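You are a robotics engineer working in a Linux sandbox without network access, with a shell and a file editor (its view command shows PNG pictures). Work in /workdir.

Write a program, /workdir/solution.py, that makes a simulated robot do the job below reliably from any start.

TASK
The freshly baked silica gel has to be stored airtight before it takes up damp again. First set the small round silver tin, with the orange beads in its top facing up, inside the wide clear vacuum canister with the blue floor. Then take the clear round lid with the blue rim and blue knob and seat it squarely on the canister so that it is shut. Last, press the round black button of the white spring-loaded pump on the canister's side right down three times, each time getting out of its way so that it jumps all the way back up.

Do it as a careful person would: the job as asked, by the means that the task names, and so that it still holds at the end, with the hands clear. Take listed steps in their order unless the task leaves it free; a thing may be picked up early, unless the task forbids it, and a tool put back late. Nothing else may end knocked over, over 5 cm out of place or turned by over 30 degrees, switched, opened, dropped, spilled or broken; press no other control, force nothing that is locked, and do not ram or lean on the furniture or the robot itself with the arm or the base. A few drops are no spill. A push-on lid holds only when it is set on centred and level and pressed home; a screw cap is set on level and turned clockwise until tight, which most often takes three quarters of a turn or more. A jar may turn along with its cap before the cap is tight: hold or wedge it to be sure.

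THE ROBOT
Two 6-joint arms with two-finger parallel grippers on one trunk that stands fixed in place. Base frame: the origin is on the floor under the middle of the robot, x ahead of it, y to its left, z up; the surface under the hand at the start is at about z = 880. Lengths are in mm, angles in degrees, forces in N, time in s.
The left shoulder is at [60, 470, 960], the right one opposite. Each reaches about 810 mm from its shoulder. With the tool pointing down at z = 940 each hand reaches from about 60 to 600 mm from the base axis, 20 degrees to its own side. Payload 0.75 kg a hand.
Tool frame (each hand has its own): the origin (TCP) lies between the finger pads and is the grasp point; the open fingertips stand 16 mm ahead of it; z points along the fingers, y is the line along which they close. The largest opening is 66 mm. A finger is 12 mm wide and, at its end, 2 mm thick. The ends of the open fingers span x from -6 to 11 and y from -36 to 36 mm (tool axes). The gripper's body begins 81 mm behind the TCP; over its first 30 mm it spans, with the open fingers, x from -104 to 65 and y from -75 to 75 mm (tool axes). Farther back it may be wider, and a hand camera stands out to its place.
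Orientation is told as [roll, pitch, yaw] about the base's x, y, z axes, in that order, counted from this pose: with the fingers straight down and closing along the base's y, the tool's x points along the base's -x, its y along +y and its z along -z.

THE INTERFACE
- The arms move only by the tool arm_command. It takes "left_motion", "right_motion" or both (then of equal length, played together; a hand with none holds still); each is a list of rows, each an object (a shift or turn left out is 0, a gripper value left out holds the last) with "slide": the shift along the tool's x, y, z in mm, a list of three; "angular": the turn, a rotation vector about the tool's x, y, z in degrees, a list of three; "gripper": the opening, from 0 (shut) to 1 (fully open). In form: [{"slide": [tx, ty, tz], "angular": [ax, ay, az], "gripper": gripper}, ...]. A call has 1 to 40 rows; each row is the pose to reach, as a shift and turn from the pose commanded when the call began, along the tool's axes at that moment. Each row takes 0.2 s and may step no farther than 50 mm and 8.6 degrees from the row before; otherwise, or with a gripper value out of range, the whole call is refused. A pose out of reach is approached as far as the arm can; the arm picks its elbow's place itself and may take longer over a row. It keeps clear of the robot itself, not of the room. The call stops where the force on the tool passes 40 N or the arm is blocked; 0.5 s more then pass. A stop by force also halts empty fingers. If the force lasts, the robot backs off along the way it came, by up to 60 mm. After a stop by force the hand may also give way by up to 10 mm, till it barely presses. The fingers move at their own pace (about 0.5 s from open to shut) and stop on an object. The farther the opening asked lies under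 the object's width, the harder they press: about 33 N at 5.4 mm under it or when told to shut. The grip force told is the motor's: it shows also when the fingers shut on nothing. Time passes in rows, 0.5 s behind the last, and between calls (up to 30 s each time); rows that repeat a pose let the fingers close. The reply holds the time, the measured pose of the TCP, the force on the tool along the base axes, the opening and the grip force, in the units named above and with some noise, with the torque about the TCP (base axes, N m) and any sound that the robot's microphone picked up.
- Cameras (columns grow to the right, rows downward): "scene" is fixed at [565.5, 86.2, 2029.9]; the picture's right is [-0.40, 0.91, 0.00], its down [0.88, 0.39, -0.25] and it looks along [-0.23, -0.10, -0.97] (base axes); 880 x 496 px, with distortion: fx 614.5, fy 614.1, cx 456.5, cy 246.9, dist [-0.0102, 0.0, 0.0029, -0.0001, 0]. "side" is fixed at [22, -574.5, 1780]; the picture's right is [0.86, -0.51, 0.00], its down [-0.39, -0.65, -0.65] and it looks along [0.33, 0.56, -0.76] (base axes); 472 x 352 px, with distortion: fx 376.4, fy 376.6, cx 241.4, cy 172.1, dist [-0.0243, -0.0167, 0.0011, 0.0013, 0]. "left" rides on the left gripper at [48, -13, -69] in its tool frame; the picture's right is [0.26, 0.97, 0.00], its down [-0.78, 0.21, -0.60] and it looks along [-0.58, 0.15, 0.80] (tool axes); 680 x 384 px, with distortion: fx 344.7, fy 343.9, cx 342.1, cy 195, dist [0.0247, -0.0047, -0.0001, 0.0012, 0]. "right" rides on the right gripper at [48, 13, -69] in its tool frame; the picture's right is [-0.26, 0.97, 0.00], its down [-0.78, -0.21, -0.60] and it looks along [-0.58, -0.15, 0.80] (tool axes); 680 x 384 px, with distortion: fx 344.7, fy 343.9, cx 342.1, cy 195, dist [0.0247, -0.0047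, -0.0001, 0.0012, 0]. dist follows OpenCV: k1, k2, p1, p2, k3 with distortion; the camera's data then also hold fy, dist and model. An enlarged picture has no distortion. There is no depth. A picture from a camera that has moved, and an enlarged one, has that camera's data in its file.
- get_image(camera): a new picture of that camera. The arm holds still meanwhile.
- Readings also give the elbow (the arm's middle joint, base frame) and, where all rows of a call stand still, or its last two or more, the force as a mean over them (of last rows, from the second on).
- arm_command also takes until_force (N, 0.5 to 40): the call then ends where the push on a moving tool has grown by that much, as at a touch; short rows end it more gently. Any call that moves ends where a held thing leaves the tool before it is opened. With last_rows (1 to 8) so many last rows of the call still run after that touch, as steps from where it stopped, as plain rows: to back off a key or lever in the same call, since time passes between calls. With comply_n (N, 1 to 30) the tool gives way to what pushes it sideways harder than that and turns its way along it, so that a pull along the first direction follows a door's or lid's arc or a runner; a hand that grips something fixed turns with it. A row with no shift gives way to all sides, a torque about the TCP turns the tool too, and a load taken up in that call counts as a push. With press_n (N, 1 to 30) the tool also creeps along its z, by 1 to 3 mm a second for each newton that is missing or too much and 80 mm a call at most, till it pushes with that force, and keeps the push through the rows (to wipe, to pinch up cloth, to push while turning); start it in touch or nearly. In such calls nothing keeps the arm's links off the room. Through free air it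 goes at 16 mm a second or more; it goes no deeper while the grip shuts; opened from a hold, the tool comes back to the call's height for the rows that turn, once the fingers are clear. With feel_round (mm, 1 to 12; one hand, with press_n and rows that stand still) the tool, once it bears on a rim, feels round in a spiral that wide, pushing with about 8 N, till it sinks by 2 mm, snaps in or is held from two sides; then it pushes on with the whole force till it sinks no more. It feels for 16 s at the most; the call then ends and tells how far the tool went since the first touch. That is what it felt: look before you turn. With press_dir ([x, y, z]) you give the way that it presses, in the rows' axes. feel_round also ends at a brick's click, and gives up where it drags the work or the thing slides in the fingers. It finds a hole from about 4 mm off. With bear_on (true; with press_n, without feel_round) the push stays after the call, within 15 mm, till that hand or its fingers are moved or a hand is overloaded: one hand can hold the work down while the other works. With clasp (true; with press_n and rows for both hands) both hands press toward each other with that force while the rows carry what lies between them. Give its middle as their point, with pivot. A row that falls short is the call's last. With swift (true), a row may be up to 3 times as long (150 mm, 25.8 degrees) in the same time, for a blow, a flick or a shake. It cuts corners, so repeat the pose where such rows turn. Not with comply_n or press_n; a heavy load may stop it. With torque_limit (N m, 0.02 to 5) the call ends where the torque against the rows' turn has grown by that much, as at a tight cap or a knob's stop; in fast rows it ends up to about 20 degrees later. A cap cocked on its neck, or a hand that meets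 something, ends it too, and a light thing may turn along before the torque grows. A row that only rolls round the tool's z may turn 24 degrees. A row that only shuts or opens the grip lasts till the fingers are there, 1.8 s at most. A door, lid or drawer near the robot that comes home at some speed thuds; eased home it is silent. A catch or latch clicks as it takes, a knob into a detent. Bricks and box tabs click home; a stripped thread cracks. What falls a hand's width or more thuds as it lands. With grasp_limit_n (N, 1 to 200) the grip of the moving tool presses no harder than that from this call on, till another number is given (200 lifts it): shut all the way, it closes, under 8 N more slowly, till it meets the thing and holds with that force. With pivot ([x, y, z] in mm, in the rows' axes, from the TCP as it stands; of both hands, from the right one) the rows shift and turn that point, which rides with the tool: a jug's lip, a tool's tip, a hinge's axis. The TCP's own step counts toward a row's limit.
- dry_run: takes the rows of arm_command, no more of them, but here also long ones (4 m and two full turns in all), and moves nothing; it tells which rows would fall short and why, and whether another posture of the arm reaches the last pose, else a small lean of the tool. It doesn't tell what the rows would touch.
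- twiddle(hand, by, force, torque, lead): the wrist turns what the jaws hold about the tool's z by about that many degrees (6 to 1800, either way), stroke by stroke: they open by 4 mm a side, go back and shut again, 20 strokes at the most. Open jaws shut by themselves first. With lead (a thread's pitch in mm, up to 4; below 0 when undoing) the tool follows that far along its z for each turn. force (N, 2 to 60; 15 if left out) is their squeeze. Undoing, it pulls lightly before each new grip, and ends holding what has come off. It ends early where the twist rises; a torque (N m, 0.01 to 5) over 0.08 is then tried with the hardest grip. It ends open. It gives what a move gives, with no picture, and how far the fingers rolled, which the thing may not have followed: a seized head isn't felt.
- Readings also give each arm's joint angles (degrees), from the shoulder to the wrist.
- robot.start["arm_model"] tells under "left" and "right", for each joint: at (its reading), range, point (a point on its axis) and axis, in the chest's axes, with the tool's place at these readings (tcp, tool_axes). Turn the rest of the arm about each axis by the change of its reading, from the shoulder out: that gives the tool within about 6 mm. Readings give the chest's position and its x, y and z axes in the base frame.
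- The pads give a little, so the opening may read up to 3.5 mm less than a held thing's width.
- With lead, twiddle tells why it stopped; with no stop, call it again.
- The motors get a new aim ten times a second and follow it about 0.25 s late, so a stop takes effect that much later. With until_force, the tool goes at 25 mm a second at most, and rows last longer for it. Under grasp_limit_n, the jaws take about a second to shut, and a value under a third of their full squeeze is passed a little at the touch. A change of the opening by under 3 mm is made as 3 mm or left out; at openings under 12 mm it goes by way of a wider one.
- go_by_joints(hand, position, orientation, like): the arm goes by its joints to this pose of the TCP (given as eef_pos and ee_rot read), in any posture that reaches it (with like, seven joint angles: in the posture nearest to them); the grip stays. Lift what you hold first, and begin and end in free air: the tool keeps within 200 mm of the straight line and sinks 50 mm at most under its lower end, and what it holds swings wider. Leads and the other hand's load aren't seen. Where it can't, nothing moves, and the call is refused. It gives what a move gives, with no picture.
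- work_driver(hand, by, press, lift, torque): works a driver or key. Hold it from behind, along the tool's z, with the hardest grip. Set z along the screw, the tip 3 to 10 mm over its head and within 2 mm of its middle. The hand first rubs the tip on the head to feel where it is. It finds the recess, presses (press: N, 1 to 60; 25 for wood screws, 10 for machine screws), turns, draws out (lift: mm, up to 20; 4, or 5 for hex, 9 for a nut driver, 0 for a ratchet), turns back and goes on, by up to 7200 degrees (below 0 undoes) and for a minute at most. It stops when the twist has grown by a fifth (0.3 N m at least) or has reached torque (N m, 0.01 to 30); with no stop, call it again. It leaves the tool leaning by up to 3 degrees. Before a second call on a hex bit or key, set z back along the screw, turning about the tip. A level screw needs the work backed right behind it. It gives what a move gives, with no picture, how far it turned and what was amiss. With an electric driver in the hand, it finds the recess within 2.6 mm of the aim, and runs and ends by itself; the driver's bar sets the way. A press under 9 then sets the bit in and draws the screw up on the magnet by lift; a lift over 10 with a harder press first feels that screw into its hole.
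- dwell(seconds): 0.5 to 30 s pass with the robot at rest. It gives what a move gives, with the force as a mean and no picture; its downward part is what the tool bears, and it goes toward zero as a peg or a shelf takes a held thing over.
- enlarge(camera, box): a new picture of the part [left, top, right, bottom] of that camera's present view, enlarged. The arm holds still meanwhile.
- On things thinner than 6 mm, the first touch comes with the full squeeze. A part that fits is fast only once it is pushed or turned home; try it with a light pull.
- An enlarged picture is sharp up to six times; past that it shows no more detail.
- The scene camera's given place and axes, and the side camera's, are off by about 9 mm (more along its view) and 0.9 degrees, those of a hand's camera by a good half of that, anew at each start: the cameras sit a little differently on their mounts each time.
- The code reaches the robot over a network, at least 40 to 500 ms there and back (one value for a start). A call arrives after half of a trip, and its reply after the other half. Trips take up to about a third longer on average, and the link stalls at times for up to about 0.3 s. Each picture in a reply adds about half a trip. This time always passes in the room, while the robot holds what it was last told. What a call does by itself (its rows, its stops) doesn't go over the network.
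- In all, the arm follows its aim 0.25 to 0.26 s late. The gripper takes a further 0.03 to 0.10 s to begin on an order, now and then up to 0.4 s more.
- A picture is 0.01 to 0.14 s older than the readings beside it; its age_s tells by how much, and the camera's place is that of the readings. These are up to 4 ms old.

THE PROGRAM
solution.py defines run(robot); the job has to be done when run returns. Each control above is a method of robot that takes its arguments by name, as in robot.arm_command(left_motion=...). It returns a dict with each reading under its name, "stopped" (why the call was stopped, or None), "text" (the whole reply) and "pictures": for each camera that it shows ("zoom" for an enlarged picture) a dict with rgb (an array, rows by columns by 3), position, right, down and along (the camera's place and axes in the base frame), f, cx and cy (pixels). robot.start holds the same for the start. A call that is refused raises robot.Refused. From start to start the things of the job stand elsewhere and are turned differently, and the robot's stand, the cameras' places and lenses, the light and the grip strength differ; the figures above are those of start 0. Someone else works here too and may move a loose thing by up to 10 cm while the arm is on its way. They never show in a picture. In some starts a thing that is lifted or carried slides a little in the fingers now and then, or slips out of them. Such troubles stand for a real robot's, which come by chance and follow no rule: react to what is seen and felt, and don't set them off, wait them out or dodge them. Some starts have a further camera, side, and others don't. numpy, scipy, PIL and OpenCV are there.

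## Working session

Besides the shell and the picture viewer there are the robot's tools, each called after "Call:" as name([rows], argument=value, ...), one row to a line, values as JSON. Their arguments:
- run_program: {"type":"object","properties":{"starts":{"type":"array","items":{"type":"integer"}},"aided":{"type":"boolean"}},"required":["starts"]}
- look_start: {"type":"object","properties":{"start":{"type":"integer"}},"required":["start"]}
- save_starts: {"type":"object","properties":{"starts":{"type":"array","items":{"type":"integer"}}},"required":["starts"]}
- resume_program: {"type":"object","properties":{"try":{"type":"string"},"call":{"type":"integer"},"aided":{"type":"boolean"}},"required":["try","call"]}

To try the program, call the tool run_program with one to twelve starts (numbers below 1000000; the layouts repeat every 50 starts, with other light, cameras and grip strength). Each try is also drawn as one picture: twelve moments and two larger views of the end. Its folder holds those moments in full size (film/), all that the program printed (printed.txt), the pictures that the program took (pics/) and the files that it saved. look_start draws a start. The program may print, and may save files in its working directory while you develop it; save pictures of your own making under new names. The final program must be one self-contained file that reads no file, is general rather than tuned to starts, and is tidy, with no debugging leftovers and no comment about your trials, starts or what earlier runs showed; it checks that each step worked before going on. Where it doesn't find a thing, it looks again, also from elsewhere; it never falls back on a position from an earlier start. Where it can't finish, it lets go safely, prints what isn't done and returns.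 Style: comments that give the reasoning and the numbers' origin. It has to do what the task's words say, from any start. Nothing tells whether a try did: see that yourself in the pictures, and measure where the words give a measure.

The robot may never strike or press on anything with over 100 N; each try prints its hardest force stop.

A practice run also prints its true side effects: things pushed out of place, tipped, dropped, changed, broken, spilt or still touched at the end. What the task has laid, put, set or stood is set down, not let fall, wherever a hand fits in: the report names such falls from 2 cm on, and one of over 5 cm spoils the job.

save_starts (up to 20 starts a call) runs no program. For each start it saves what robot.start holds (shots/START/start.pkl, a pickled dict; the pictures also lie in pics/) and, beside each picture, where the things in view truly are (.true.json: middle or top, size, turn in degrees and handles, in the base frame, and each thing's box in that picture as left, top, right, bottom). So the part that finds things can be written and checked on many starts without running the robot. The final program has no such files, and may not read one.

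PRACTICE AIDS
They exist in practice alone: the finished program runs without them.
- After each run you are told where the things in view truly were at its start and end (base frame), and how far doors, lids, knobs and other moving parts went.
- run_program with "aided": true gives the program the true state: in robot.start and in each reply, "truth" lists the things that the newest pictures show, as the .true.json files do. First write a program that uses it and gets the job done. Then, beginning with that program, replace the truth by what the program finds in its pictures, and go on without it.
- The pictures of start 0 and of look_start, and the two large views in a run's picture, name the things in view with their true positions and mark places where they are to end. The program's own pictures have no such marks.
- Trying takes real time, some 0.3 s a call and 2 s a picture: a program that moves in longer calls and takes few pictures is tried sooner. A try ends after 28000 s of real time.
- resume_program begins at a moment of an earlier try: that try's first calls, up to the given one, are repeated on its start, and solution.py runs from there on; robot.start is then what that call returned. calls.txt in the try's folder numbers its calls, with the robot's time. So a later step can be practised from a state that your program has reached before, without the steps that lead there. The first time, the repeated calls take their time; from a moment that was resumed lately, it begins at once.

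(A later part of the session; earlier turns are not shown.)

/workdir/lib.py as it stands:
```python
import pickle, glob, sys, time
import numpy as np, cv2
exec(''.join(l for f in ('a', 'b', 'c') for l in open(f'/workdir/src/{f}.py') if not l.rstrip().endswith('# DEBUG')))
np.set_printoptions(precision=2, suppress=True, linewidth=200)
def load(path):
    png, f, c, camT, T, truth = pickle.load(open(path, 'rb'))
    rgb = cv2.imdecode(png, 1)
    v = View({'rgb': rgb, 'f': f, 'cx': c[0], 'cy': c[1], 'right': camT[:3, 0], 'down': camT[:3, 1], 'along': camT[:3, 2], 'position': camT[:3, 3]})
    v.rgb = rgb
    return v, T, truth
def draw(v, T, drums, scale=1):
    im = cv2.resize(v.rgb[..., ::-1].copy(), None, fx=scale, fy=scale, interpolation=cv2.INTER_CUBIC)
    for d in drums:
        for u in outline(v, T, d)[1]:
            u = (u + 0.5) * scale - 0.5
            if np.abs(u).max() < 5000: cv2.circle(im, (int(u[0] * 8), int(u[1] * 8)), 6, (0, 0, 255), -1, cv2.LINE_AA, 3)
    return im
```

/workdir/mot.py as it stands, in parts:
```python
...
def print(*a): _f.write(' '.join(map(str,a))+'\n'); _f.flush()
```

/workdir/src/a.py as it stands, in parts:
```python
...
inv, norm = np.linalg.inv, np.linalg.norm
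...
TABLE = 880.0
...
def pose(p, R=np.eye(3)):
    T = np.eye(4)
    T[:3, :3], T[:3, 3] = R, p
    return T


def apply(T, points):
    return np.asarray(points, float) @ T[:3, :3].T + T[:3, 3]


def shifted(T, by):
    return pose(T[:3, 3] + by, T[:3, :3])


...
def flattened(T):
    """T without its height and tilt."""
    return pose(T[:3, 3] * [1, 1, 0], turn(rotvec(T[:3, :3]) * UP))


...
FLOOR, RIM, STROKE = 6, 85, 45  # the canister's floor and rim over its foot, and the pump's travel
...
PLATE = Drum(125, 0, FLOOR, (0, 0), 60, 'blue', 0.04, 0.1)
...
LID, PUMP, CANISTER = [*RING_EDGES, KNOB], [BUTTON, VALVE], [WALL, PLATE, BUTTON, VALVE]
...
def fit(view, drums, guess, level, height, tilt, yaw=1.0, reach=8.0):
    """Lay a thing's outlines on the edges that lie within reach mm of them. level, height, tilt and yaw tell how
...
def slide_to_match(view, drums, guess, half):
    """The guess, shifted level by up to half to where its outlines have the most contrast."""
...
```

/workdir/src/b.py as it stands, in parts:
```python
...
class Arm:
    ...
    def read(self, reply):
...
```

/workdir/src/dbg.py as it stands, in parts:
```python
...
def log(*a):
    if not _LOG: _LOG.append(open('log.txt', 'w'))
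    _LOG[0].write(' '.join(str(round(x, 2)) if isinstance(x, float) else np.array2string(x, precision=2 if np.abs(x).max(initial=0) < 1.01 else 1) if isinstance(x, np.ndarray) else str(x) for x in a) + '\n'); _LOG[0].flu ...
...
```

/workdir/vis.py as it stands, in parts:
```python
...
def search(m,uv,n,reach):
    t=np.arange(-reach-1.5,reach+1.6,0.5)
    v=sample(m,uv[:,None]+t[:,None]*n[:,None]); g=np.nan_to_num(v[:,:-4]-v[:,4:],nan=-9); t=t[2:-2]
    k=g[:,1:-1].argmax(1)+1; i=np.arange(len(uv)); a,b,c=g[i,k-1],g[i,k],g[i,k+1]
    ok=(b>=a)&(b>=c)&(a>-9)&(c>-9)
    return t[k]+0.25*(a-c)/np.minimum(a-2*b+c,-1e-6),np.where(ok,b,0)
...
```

View /workdir/v/a.png

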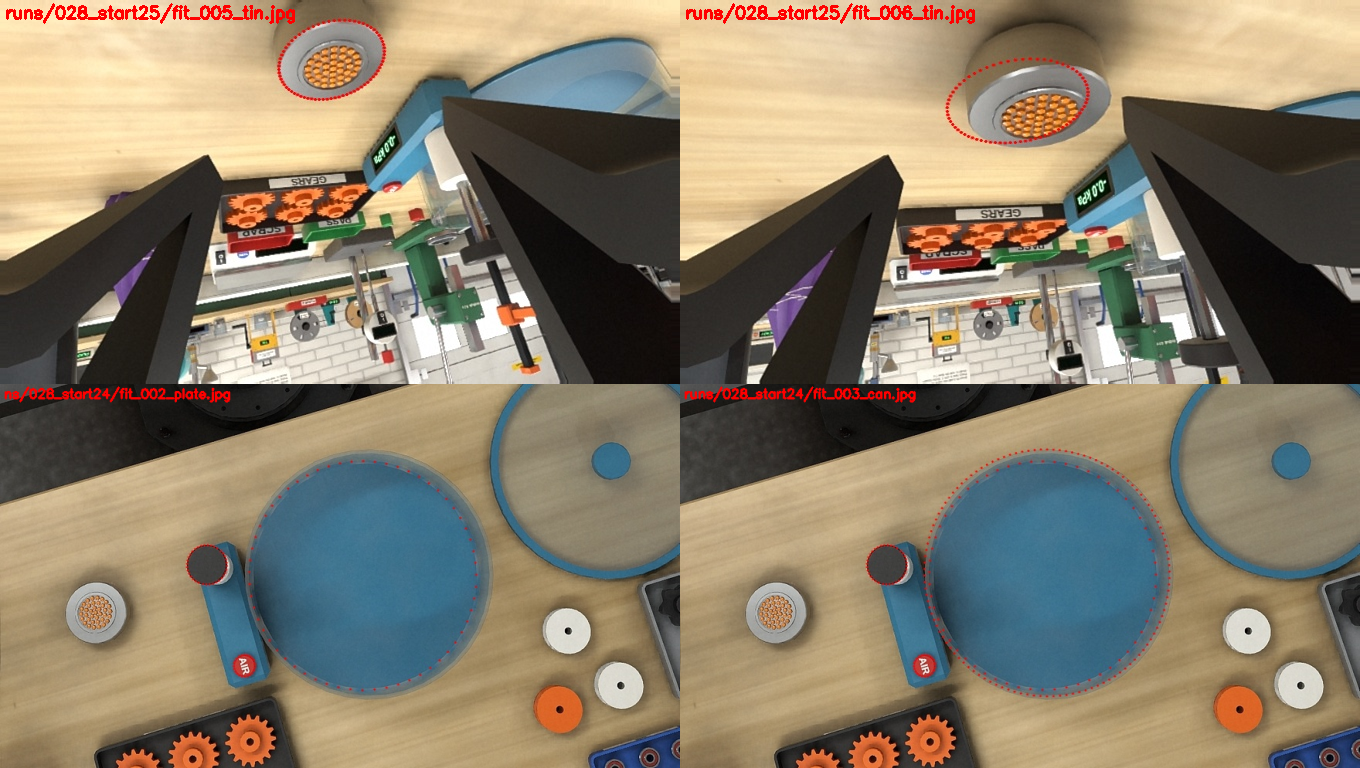

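```bash
cd /workdir && python3 - <<'EOF'
import json
for n in range(40):
    th={t['name']:t for t in json.load(open(f'shots/{n}/pics/000_scene.true.json'))['things']}
    print(n,[th.get(k,{}).get('size') for k in ('silica gel tin','canister lid','vacuum canister')]) if n in (3,24,25,30) else None
EOF
for d in runs/028_start* runs/025_start*; do echo $d $(grep -E "^shift" $d/log.txt | head -1 | cut -c1-24) $(grep -E "off seat" $d/log.txt | sed -n '1p;$p' | tr '\n' ' ') $(grep -E "fit3 can" $d/log.txt | grep -oE "\] \[[^]]*\] true" ); done
python3 - <<'EOF'
from lib import *
v,T,tr=load('/workdir/runs/028_start24/fit_016_lid.pkl')
a=draw(v,T,LID,2)
v,T,tr=load('/workdir/runs/028_start24/fit_014_can.pkl')
b=draw(v,T,CANISTER,2)
print(a.shape,b.shape)
cv2.imwrite('/workdir/v/a.png',np.hstack([a[:,a.shape[1]//2-420:a.shape[1]//2+420],b[:,b.shape[1]//2-480:b.shape[1]//2+420]]))
EOF
```

```text
3 [[66.0, 66.0, 22.0], [252.0, 252.0, 37.0], [252.0, 298.0, 85.0]]
24 [[66.0, 66.0, 22.0], [252.0, 252.0, 37.0], [252.0, 298.0, 85.0]]
25 [[66.0, 66.0, 22.0], [252.0, 252.0, 37.0], [252.0, 298.0, 85.0]]
30 [[66.0, 66.0, 22.0], [252.0, 252.0, 37.0], [252.0, 298.0, 85.0]]
runs/028_start0 shift [ 0.5 -9.2 -22.2 off seat [-40.1 289.6 -84.3] off seat [ 0.04 -0.06 0.28] ] [0.86 0.67 1. 1. ] true
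runs/028_start1 shift [ 6.4 21.4 2.5] l off seat [-40. 289.4 -84.7] off seat [-0.04 -0.07 0.29] ] [0.78 0.75 1. 1. ] true
runs/028_start14 shift [-2.7 14.3 -7.2] l off seat [-40.3 289.5 -83.9] off seat [-0.06 -0.27 0.86] ] [0.83 0.6 1. 1. ] true
runs/028_start21 shift [6.1 8.2 8.2] leve off seat [-40. 289.2 -85.8] off seat [-0.1 -0.4 -1.3] ] [0.85 0.7 1. 1. ] true
runs/028_start23 shift [-3.9 -2.6 -4.1] l off seat [-39.4 289.7 -84.3] off seat [ 0.39 -0.18 0.34] ] [0.84 0.83 1. 1. ] true
runs/028_start24 shift [10.5 -7.1 13.6] l off seat [-34.8 291.9 -70.4] off seat [ 2.1 0.6 10.5] ] [0.49 0.55 1. 1. ] true
runs/028_start25 shift [ 7.7 -0.7 -0.7] l ] [0.88 0.55 1. 1. ] true
runs/028_start26 shift [ 5.9 2.3 -12.6 off seat [-38.6 289.8 -82. ] off seat [ 0.2 -0.2 1.1] ] [0.8 0.33 1. 1. ] true
runs/028_start27 shift [ 1.8 6.6 -0.9] l off seat [-39.6 289.9 -84.7] off seat [ 0.26 -0.27 0.49] ] [0.87 0.75 1. 1. ] true
runs/028_start29 shift [ 2.4 -0. 4.1] l off seat [-39.8 289.5 -83.8] off seat [-0. -0.28 0.49] ] [0.88 0.65 0.94 1. ] true
runs/028_start31 shift [13.4 2.6 1.2] l off seat [-39.7 289.7 -84.2] off seat [-0.02 -0.07 0.44] ] [0.83 0.53 1. 1. ] true
runs/028_start32 shift [-2. -0.5 -1.7] l off seat [-20.7 300.8 -84.5] off seat [-0.17 -0.08 0.07] ] [0.78 0.62 0.5 1. ] true
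runs/025_start10 shift [-8. 15.7 7.9] l off seat [ -8.9 333.6 -83.8] off seat [ 0.11 -0.37 -0.57] ] [0.62 0.6 1. 1. ] true
runs/025_start11 shift [ 4.2 -1.1 9.3] l off seat [-39.8 289.7 -82.9] off seat [-0.1 -0.2 1.5] ] [0.81 0.52 1. 1. ] true
runs/025_start12 shift [-16.5 -3.6 -2.8 off seat [-39.8 289.8 -84.6] off seat [ 0.19 -0.21 0.72] ] [0.87 0.77 1. 1. ] true
runs/025_start13 shift [-12.2 -0.8 -12. off seat [-38.8 289.6 -83.5] off seat [-0.02 -0.42 0.09] ] [0.79 0.6 1. 1. ] true
runs/025_start14 shift [-2.8 14.4 -7.2] l off seat [-40.1 289.5 -83.8] off seat [-40.2 289.5 -83.8] ] [0.83 0.6 1. 1. ] true
runs/025_start15 shift [ -9.4 4.1 -13.4 off seat [-39.5 289.5 -83.8] off seat [-0.06 -0.3 0.45] ] [0.8 0.43 1. 1. ] true
runs/025_start16 shift [12.4 -0.1 5.2] l off seat [-38.3 289.6 -82.7] off seat [ 0.73 -0.89 -0.33] ] [0.79 0.63 1. 1. ] true
runs/025_start18 shift [-10.3 37.2 13.7 off seat [-38.3 289.4 -83. ] off seat [ 0.17 -0.64 -0.28] ] [0.78 0.6 1. 1. ] true
runs/025_start3 shift [-13. 8.8 1.9 off seat [-39.5 289.5 -84.4] off seat [-0.19 -0.41 -0.11] ] [0.81 0.45 1. 1. ] true
runs/025_start4 shift [ 6.3 -7.4 -9.8] l off seat [-40.4 289.1 -85.4] off seat [-0.3 -0.3 -1.1] ] [0.85 0.58 1. 1. ] true
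runs/025_start7 shift [-12.4 -15. -8.6 off seat [-39.6 290.1 -84.6] off seat [ 0.23 -0.21 0.01] ] [0.84 0.82 0.97 1. ] true
runs/025_start9 shift [15.3 -2.1 13.8] l off seat [-39.2 289.7 -83.5] off seat [-0. -0.12 0.11] ] [0.84 0.68 1. 1. ] true
(994, 1760, 3) (994, 1760, 3)
```

View /workdir/v/a.png

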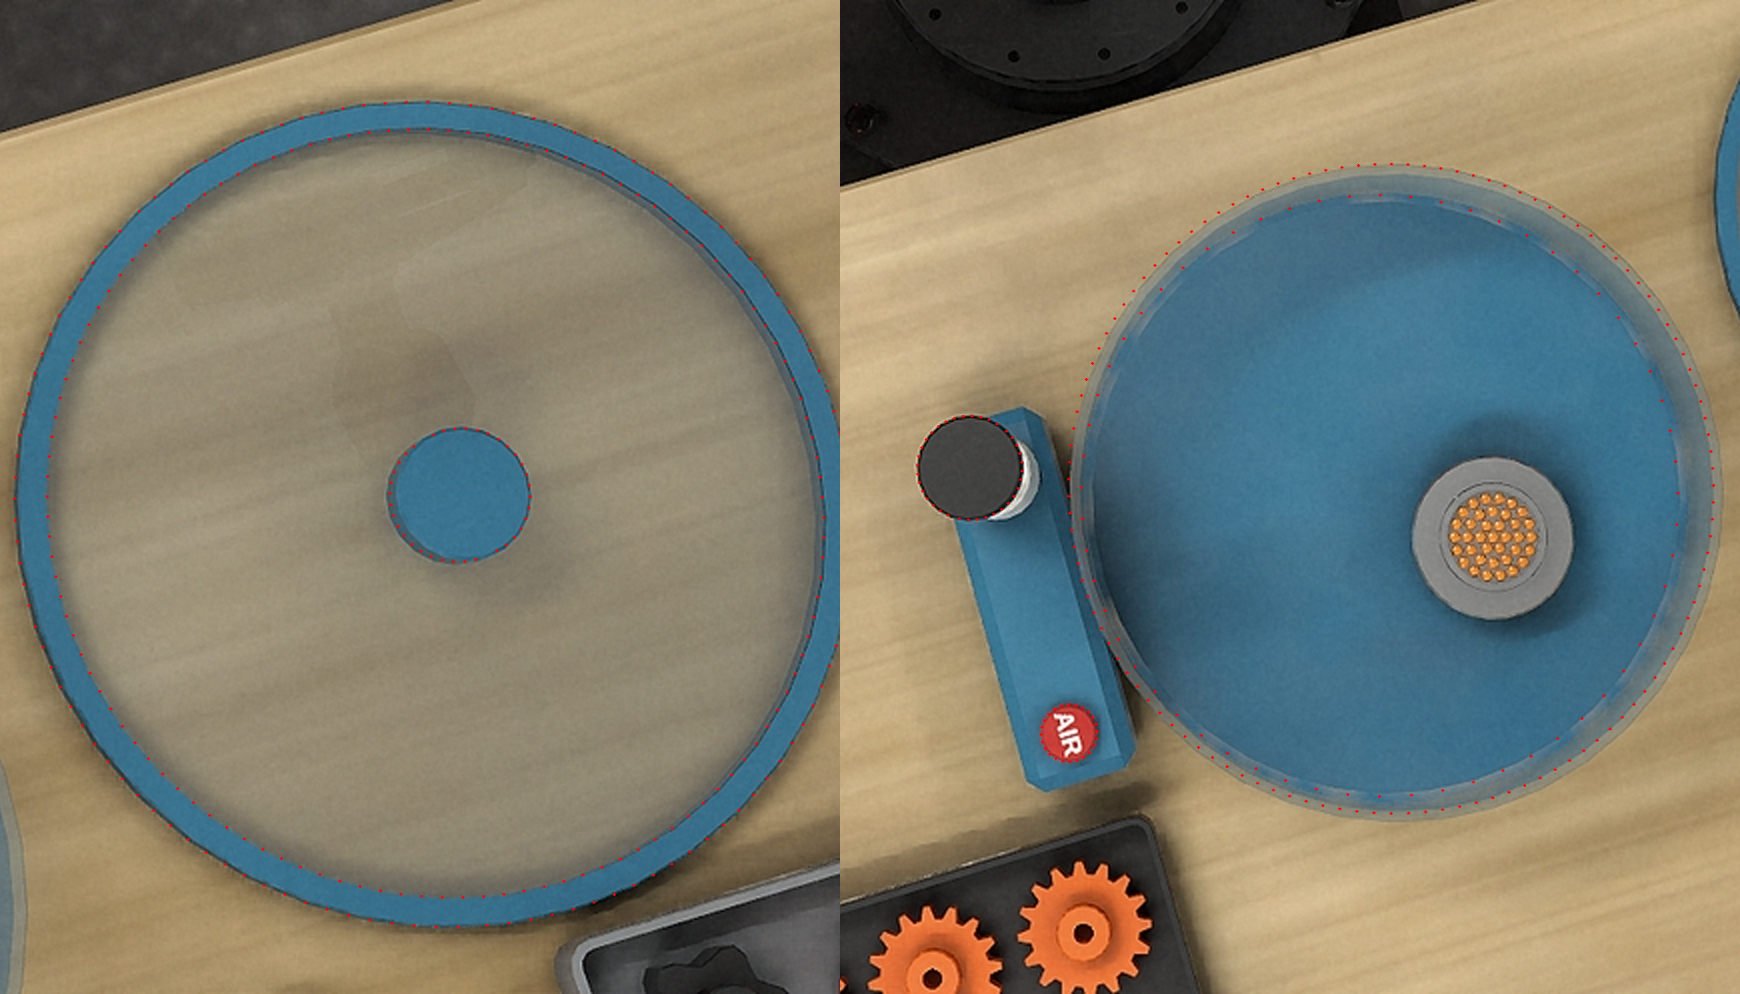

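```bash
cd /workdir && cat > t19.py <<'EOF'
from lib import *
import re,os
def multi(view,guess,mode):
    eye=view.T[:3,3]; fits=[]
    for scale in np.arange(0.97,1.031,0.0075):
        T=shifted(guess,(scale-1)*(guess[:3,3]-eye))
        T=fit(view,PUMP,T,10,0.01,0.01,3)[0]
        if mode: T=fit(view,[PLATE,*PUMP],T,5,1,0.7,2,reach=4)[0]
        fits.append(fit(view,CANISTER,T,3,4,0.7,1,reach=3))
    return fits
for d in sorted(glob.glob('runs/028_start*')+glob.glob('runs/025_start*')+glob.glob('runs/021_start*')):
    L=open(d+'/log.txt').read()
    m=re.search(r'off seat \[ *(\S+) +(\S+) +(\S+?) *\]',L)
    f=sorted(glob.glob(d+'/fit_*_can.pkl'))[0]
    v,T,tr=load(f)
    ref=T[2,3]+(float(m.group(3))+84.3 if m else 0)
    g=pose(T[:3,3]+(TABLE-T[2,3])/(T[2,3]-v.T[2,3])*(T[:3,3]-v.T[:3,3]),flattened(T)[:3,:3])
    g=slide_to_match(v,[PLATE,*PUMP],g,36)
    out=[]
    for mode in (0,1):
        fits=multi(v,g,mode); B,s=max(fits,key=lambda r:r[1][0])
        wrong=[r[1][0] for r in fits if abs(r[0][2,3]-B[2,3])>5]
        out.append(f'dz {B[2,3]-ref:5.1f} dxy {norm(apply(inv(T),B[:3,3]+RIM*B[:3,2])[:2]):.1f} wall {s[0]:.2f} n {sum(abs(r[0][2,3]-B[2,3])<2 for r in fits)} wrong {max(wrong,default=0):.2f} |')
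    print(d[5:],f'old {T[2,3]-ref:5.1f} |',*out,flush=True)
EOF
time python3 t19.py
```

```text
021_start17 old  -1.3 | dz  -1.4 dxy 0.0 wall 0.90 n 4 wrong 0.53 | dz  -1.4 dxy 0.0 wall 0.90 n 4 wrong 0.53 |
021_start2 old  -1.9 | dz  -2.1 dxy 0.0 wall 0.82 n 4 wrong 0.46 | dz  -1.9 dxy 0.0 wall 0.82 n 3 wrong 0.49 |
021_start20 old  -2.7 | dz  -2.0 dxy 0.1 wall 0.78 n 2 wrong 0.50 | dz  -2.3 dxy 0.1 wall 0.80 n 4 wrong 0.49 |
021_start28 old   0.0 | dz   0.5 dxy 0.0 wall 0.78 n 3 wrong 0.74 | dz   0.4 dxy 0.0 wall 0.78 n 3 wrong 0.73 |
021_start3 old  -0.3 | dz   0.9 dxy 0.4 wall 0.81 n 4 wrong 0.42 | dz   0.4 dxy 0.3 wall 0.81 n 5 wrong 0.44 |
021_start30 old  -0.9 | dz  -0.9 dxy 0.0 wall 0.80 n 5 wrong 0.51 | dz  -0.9 dxy 0.0 wall 0.80 n 4 wrong 0.47 |
021_start33 old  -2.8 | dz  -2.4 dxy 0.2 wall 0.80 n 4 wrong 0.42 | dz  -2.3 dxy 0.3 wall 0.80 n 4 wrong 0.42 |
021_start38 old  -0.9 | dz  -0.3 dxy 0.2 wall 0.59 n 4 wrong 0.36 | dz   0.1 dxy 0.4 wall 0.58 n 4 wrong 0.49 |
021_start4 old -20.9 | dz  -3.0 dxy 3.7 wall 0.85 n 4 wrong 0.57 | dz  -2.9 dxy 3.8 wall 0.85 n 4 wrong 0.57 |
021_start5 old  -2.6 | dz  -2.2 dxy 0.2 wall 0.80 n 4 wrong 0.34 | dz  -2.2 dxy 0.2 wall 0.80 n 4 wrong 0.36 |
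021_start6 old  -1.6 | dz  -0.9 dxy 0.3 wall 0.79 n 5 wrong 0.42 | dz  -0.8 dxy 0.4 wall 0.79 n 5 wrong 0.43 |
021_start7 old   0.0 | dz   0.7 dxy 0.1 wall 0.84 n 3 wrong 0.60 | dz   0.4 dxy 0.1 wall 0.84 n 5 wrong 0.65 |
025_start10 old  -0.5 | dz  -0.5 dxy 0.0 wall 0.62 n 4 wrong 0.47 | dz  -0.7 dxy 0.1 wall 0.62 n 4 wrong 0.51 |
025_start11 old  -1.4 | dz  -1.1 dxy 0.1 wall 0.82 n 4 wrong 0.41 | dz  -1.4 dxy 0.0 wall 0.82 n 4 wrong 0.38 |
025_start12 old   0.3 | dz   0.1 dxy 0.0 wall 0.88 n 5 wrong 0.63 | dz  -0.0 dxy 0.0 wall 0.88 n 4 wrong 0.64 |
025_start13 old  -0.8 | dz  -1.7 dxy 0.4 wall 0.81 n 5 wrong 0.62 | dz  -2.0 dxy 0.5 wall 0.81 n 5 wrong 0.52 |
025_start14 old  -0.5 | dz  -0.4 dxy 0.0 wall 0.83 n 4 wrong 0.38 | dz  -0.3 dxy 0.0 wall 0.83 n 4 wrong 0.37 |
025_start15 old  -0.5 | dz  -1.1 dxy 0.3 wall 0.81 n 5 wrong 0.60 | dz  -1.3 dxy 0.4 wall 0.81 n 5 wrong 0.58 |
025_start16 old  -1.6 | dz  -1.5 dxy 0.0 wall 0.79 n 5 wrong 0.30 | dz  -1.5 dxy 0.0 wall 0.79 n 5 wrong 0.31 |
025_start18 old  -1.3 | dz  -2.0 dxy 0.3 wall 0.79 n 3 wrong 0.39 | dz  -3.8 dxy 0.9 wall 0.79 n 4 wrong 0.32 |
025_start3 old   0.1 | dz   0.4 dxy 0.1 wall 0.81 n 5 wrong 0.39 | dz  -0.0 dxy 0.0 wall 0.81 n 5 wrong 0.46 |
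025_start4 old   1.1 | dz  -0.2 dxy 0.1 wall 0.85 n 4 wrong 0.58 | dz  -0.0 dxy 0.1 wall 0.85 n 4 wrong 0.58 |
025_start7 old   0.3 | dz   0.1 dxy 0.0 wall 0.84 n 3 wrong 0.63 | dz   0.1 dxy 0.0 wall 0.84 n 5 wrong 0.67 |
025_start9 old  -0.8 | dz  -1.0 dxy 0.0 wall 0.84 n 4 wrong 0.55 | dz  -1.0 dxy 0.0 wall 0.84 n 4 wrong 0.57 |
028_start0 old   0.0 | dz  -0.4 dxy 0.0 wall 0.86 n 3 wrong 0.57 | dz  -0.4 dxy 0.0 wall 0.86 n 3 wrong 0.57 |
028_start1 old   0.4 | dz  -0.2 dxy 0.1 wall 0.80 n 4 wrong 0.58 | dz  -0.2 dxy 0.1 wall 0.80 n 4 wrong 0.57 |
028_start14 old  -0.4 | dz  -0.3 dxy 0.0 wall 0.83 n 4 wrong 0.38 | dz  -0.2 dxy 0.0 wall 0.83 n 4 wrong 0.38 |
028_start21 old   1.5 | dz   0.2 dxy 0.1 wall 0.85 n 3 wrong 0.55 | dz   0.3 dxy 0.1 wall 0.85 n 3 wrong 0.53 |
028_start23 old   0.0 | dz  -0.2 dxy 0.0 wall 0.85 n 4 wrong 0.62 | dz  -0.9 dxy 0.2 wall 0.86 n 5 wrong 0.62 |
028_start24 old -13.9 | dz  -3.2 dxy 2.6 wall 0.88 n 5 wrong 0.62 | dz  -2.8 dxy 2.6 wall 0.88 n 4 wrong 0.62 |
028_start25 old   0.0 | dz   0.1 dxy 0.0 wall 0.88 n 5 wrong 0.55 | dz  -0.0 dxy 0.1 wall 0.88 n 5 wrong 0.58 |
028_start26 old  -2.3 | dz  -2.6 dxy 0.2 wall 0.81 n 5 wrong 0.40 | dz  -2.7 dxy 0.2 wall 0.81 n 4 wrong 0.43 |
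028_start27 old   0.4 | dz   0.3 dxy 0.0 wall 0.87 n 5 wrong 0.57 | dz   0.2 dxy 0.0 wall 0.87 n 5 wrong 0.61 |
028_start29 old  -0.5 | dz  -0.3 dxy 0.1 wall 0.88 n 5 wrong 0.44 | dz  -0.3 dxy 0.0 wall 0.88 n 5 wrong 0.46 |
028_start31 old  -0.1 | dz   0.2 dxy 0.1 wall 0.83 n 6 wrong 0.45 | dz   0.0 dxy 0.2 wall 0.84 n 6 wrong 0.54 |
028_start32 old   0.2 | dz   0.6 dxy 0.1 wall 0.78 n 4 wrong 0.62 | dz  -0.1 dxy 0.0 wall 0.78 n 4 wrong 0.62 |
real	0m23.609s
user	0m23.563s
sys	0m0.124s
```

```bash
cd /workdir && python3 - <<'EOF'
s=open('t19.py').read()
a=s.index("    out=[]"); 
s=s[:a]+'''    fits=multi(v,g,0); B,s=max(fits,key=lambda r:r[1].sum())
    wrong=max([r for r in fits if abs(r[0][2,3]-B[2,3])>5],key=lambda r:r[1].sum())
    print(d[5:],f'dz {B[2,3]-ref:5.1f}',s,f'wrong dz {wrong[0][2,3]-ref:5.1f} dxy {norm(apply(inv(B),wrong[0][:3,3]+RIM*wrong[0][:3,2])[:2]):.1f}',wrong[1],f'margin {s.sum()-wrong[1].sum():.2f}',flush=True)
'''
open('t19.py','w').write(s)
EOF
python3 t19.py | sort -k100 | awk '{print $NF, $0}' | sort -n | head -12
```

```text
0.33 025_start4 dz  -0.2 [0.85 0.43 1.   1.  ] wrong dz -19.1 dxy 3.7 [0.58 0.37 1.   1.  ] margin 0.33
0.34 021_start4 dz  -3.0 [0.85 0.43 1.   1.  ] wrong dz -21.0 dxy 3.6 [0.56 0.38 1.   1.  ] margin 0.34
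0.40 021_start2 dz  -1.4 [0.81 0.6  1.   1.  ] wrong dz -14.9 dxy 3.5 [0.46 0.55 1.   1.  ] margin 0.40
0.41 021_start28 dz   0.5 [0.78 0.68 1.   1.  ] wrong dz -13.6 dxy 2.8 [0.63 0.42 1.   1.  ] margin 0.41
0.47 021_start17 dz  -1.4 [0.9  0.53 0.92 1.  ] wrong dz -22.8 dxy 5.2 [0.53 0.43 0.92 1.  ] margin 0.47
0.47 028_start1 dz  -0.2 [0.8  0.73 1.   1.  ] wrong dz -14.1 dxy 3.2 [0.58 0.48 1.   1.  ] margin 0.47
0.48 021_start20 dz  -2.0 [0.78 0.62 1.   1.  ] wrong dz -15.3 dxy 3.4 [0.5  0.42 1.   1.  ] margin 0.48
0.48 028_start24 dz  -2.5 [0.87 0.72 1.   1.  ] wrong dz -17.7 dxy 2.0 [0.62 0.48 1.   1.  ] margin 0.48
0.50 028_start21 dz  -0.0 [0.85 0.62 1.   1.  ] wrong dz -16.6 dxy 3.2 [0.55 0.42 1.   1.  ] margin 0.50
0.51 025_start10 dz  -0.5 [0.62 0.6  1.   1.  ] wrong dz -14.7 dxy 5.5 [0.47 0.25 1.   1.  ] margin 0.51
0.53 021_start5 dz  -2.2 [0.8  0.45 0.97 1.  ] wrong dz   6.2 dxy 4.2 [0.28 0.42 1.   1.  ] margin 0.53
0.53 021_start6 dz  -0.9 [0.79 0.67 1.   1.  ] wrong dz   4.7 dxy 2.2 [0.33 0.6  1.   1.  ] margin 0.53
```

```bash
cd /workdir && for n in 21 14 29 31; do echo == $n; grep -nE -B4 "TROUBLE" runs/028_start$n/log.txt | cut -c1-200; done; for d in runs/028_start*; do echo $d $(grep -E "^miss" $d/log.txt | wc -l) $(grep -E "^stroke" $d/log.txt | tr '\n' ' ') $(grep -E "^way in" $d/log.txt | tr '\n' ' '); done
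```

```text
== 21
26-  fit10 tin H [ 430.1 -194.2  879.5] [-0.   1.4 -0.1] [0.47 0.07] true [427.0, -186.0, 891.0] 0
27-  r [ 426 -197  902] err [ 2.7 -2.2 -0.7] [-0.  -0.  -0.6] sag [1 5 8] F [-4 -5  3] w 64.3  
28-way in 38 -10 [24 24  0] 22.33
29-  r [ 429 -199 1085] err [  0.3   2.2 -88.6] [ 0.1 -0.3 -0.2] sag [1 5 8] F [4 4 4] w 0.0 stopped in row 6 (right hand): the held thing left the tool; the comma 
30:TROUBLE what the right hand held has slipped out
--
71-  fit20 tin H [531.8  79.8 878.9] [-1.2  1.4  0. ] [0.4  0.44] true [526.0, 92.0, 897.0] 0
72-  r [520  70 957] err [ 1.  -1.5 -0.7] [ 0.   0.1 -0.1] sag [ 0 -1 13] F [-22 -29  -6] w 65.9  
73-  r [516  65 982] err [1.8 0.9 6.9] [ 0.6 -0.2 -0.2] sag [-1  0 14] F [-2 -4 -3] w 65.9 stopped in row 4 (right hand): the force on the tool passed its limit  
74-  r [516  65 982] err [-1.6 -0.1 12. ] [ 1.1 -0.3 -0.3] sag [-1  0 14] F [-22 -30  -7] w 65.9 stopped in row 3 (right hand): the force on the tool passed its limit  
75:TROUBLE the right hand was stopped on its way
== 14
65-  l [458 320 967] err [-0.5  1.1 -0.8] [-0.1 -0.  -0.1] sag [0 0 4] F [3 0 7] w 66.0  
66-  fit18 lid H [499.7 296.3 877.6] [ 4.1 -1.   0.1] [0.22 0.3  0.75] true [500.0, 300.0, 898.0] 0
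67-  l [474 302 937] err [-0.8  0.1 -0.9] [0.3 0.  0.3] sag [ 1 -1  5] F [-12   7   1] w 66.0  
68-  fit19 lid H [499.9 292.7 878.8] [ 4.  -1.2  0.1] [0.08 0.2  0.61] true [500.0, 300.0, 898.0] 0
69:TROUBLE the lid isn't where it was
--
84-  l [497 291 913] err [ 0.2  0.4 -0.6] [-0.1  0.   0. ] sag [1 0 5] F [-12   7   0] w 66.0  
85-  fit25 lid H [499.1 291.3 878.6] [ 3.9 -1.   0.1] [0.06 0.08 0.39] true [500.0, 300.0, 898.0] 0
86-  l [497 291 913] err [ 0.6 -0.5 -0.3] [-0.3  0.1  0.1] sag [ 1 -1  5] F [-12   5   1] w 39.0  
87-  l [ 498  291 1085] err [  0.3  -1.9 -85.8] [-0.2 -0.2  0. ] sag [ 1 -1  5] F [ 3 -2  4] w 0.0 stopped in row 5 (left hand): the held thing left the tool; the comman 
88:TROUBLE what the left hand held has slipped out
--
104-  l [497 292 913] err [ 1.   0.7 -0. ] [-0.1  0.3  0.4] sag [2 0 3] F [-12   7   1] w 66.0  
105-  fit31 lid H [498.6 291.9 878.7] [ 3.9 -1.  -0.2] [0.05 0.09 0.44] true [499.0, 301.0, 898.0] 0
106-  l [497 292 913] err [ 2.2 -0.4  0.1] [-0.3  0.   0.1] sag [ 1 -1  3] F [-12   5   0] w 39.0  
107-  l [ 499  292 1085] err [ -1.   -0.3 -85.5] [-0.4 -0.  -0.3] sag [ 1 -1  3] F [-6  3 -3] w 0.0 stopped in row 5 (left hand): the held thing left the tool; the comman 
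108:TROUBLE what the left hand held has slipped out
== 29
70-  l [447 300 914] err [-1.  -1.1 -0.5] [-0.1 -0.2 -0.3] sag [ 1 -1  4] F [-12   6   2] w 66.0  
71-  fit20 lid H [447.8 298.9 879.8] [ 0.29 -0.07  0.03] [0.22 0.23 0.44] true [450.0, 300.0, 898.0] 0
72-  l [447 300 914] err [ 0.2 -1.4 -0.4] [-0.1 -0.2 -0.2] sag [2 1 4] F [-12   7   0] w 39.2  
73-  l [ 447  299 1085] err [  0.5  -0.3 -65.3] [ 0.1  0.1 -0. ] sag [2 1 4] F [-1  1 -2] w 0.0 stopped in row 6 (left hand): the held thing left the tool; the comman 
74:TROUBLE what the left hand held has slipped out
== 31
70-  l [502 251 913] err [-1.  -0.6 -1.1] [-0.1 -0.1 -0.2] sag [ 1 -2  4] F [-12   4   5] w 66.0  
71-  fit20 lid H [503.3 250.4 883.9] [ 2.2 -3.4 -0. ] [0.02 0.09 0.44] true [500.0, 250.0, 898.0] 0
72-  l [502 251 913] err [ 0.8 -0.5 -0.2] [-0.1 -0.6 -0.2] sag [ 2 -2  5] F [-10   2   2] w 39.0  
73-  l [ 503  250 1085] err [   0.3   -0.5 -109.9] [ 0.3 -0.4 -0.3] sag [ 2 -2  5] F [-4  2 -1] w 0.0 stopped in row 4 (left hand): the held thing left the tool; the comman 
74:TROUBLE what the left hand held has slipped out
runs/028_start0 2 stroke 43.58 stroke 43.41 stroke 43.44 way in 41 -10 [32 24 0] 22.67
runs/028_start1 1 stroke 44.24 stroke 44.3 stroke 43.74 way in 35 0 [24 40 0] 25.93
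runs/028_start14 2 stroke 43.13 stroke 42.59 stroke 42.88 way in 44 -10 [40 32 0] 27.17
runs/028_start21 2 stroke 43.29 stroke 43.14 stroke 43.18 way in 38 -10 [24 24 0] 22.33 way in 44 -20 [40 24 0] 24.75
runs/028_start23 1 stroke 43.5 stroke 45.5 stroke 43.64 way in 35 0 [24 32 0] 25.08
runs/028_start24 74 way in 41 -10 [32 32 0] 21.96
runs/028_start25 0
runs/028_start26 2 stroke 44.35 stroke 44.21 stroke 43.93 way in 35 0 [32 32 0] 30.05
runs/028_start27 2 stroke 42.86 stroke 43.36 stroke 43.32 way in 35 0 [24 32 0] 25.05
runs/028_start29 2 stroke 44.46 stroke 44.23 stroke 44.07 way in 35 0 [24 32 0] 24.94
runs/028_start31 2 stroke 43.44 stroke 43.16 stroke 43.83 way in 35 0 [32 24 0] 27.23
runs/028_start32 2 stroke 43.94 stroke 44.04 stroke 44.62 way in 35 -20 [16 16 0] 15.82
```

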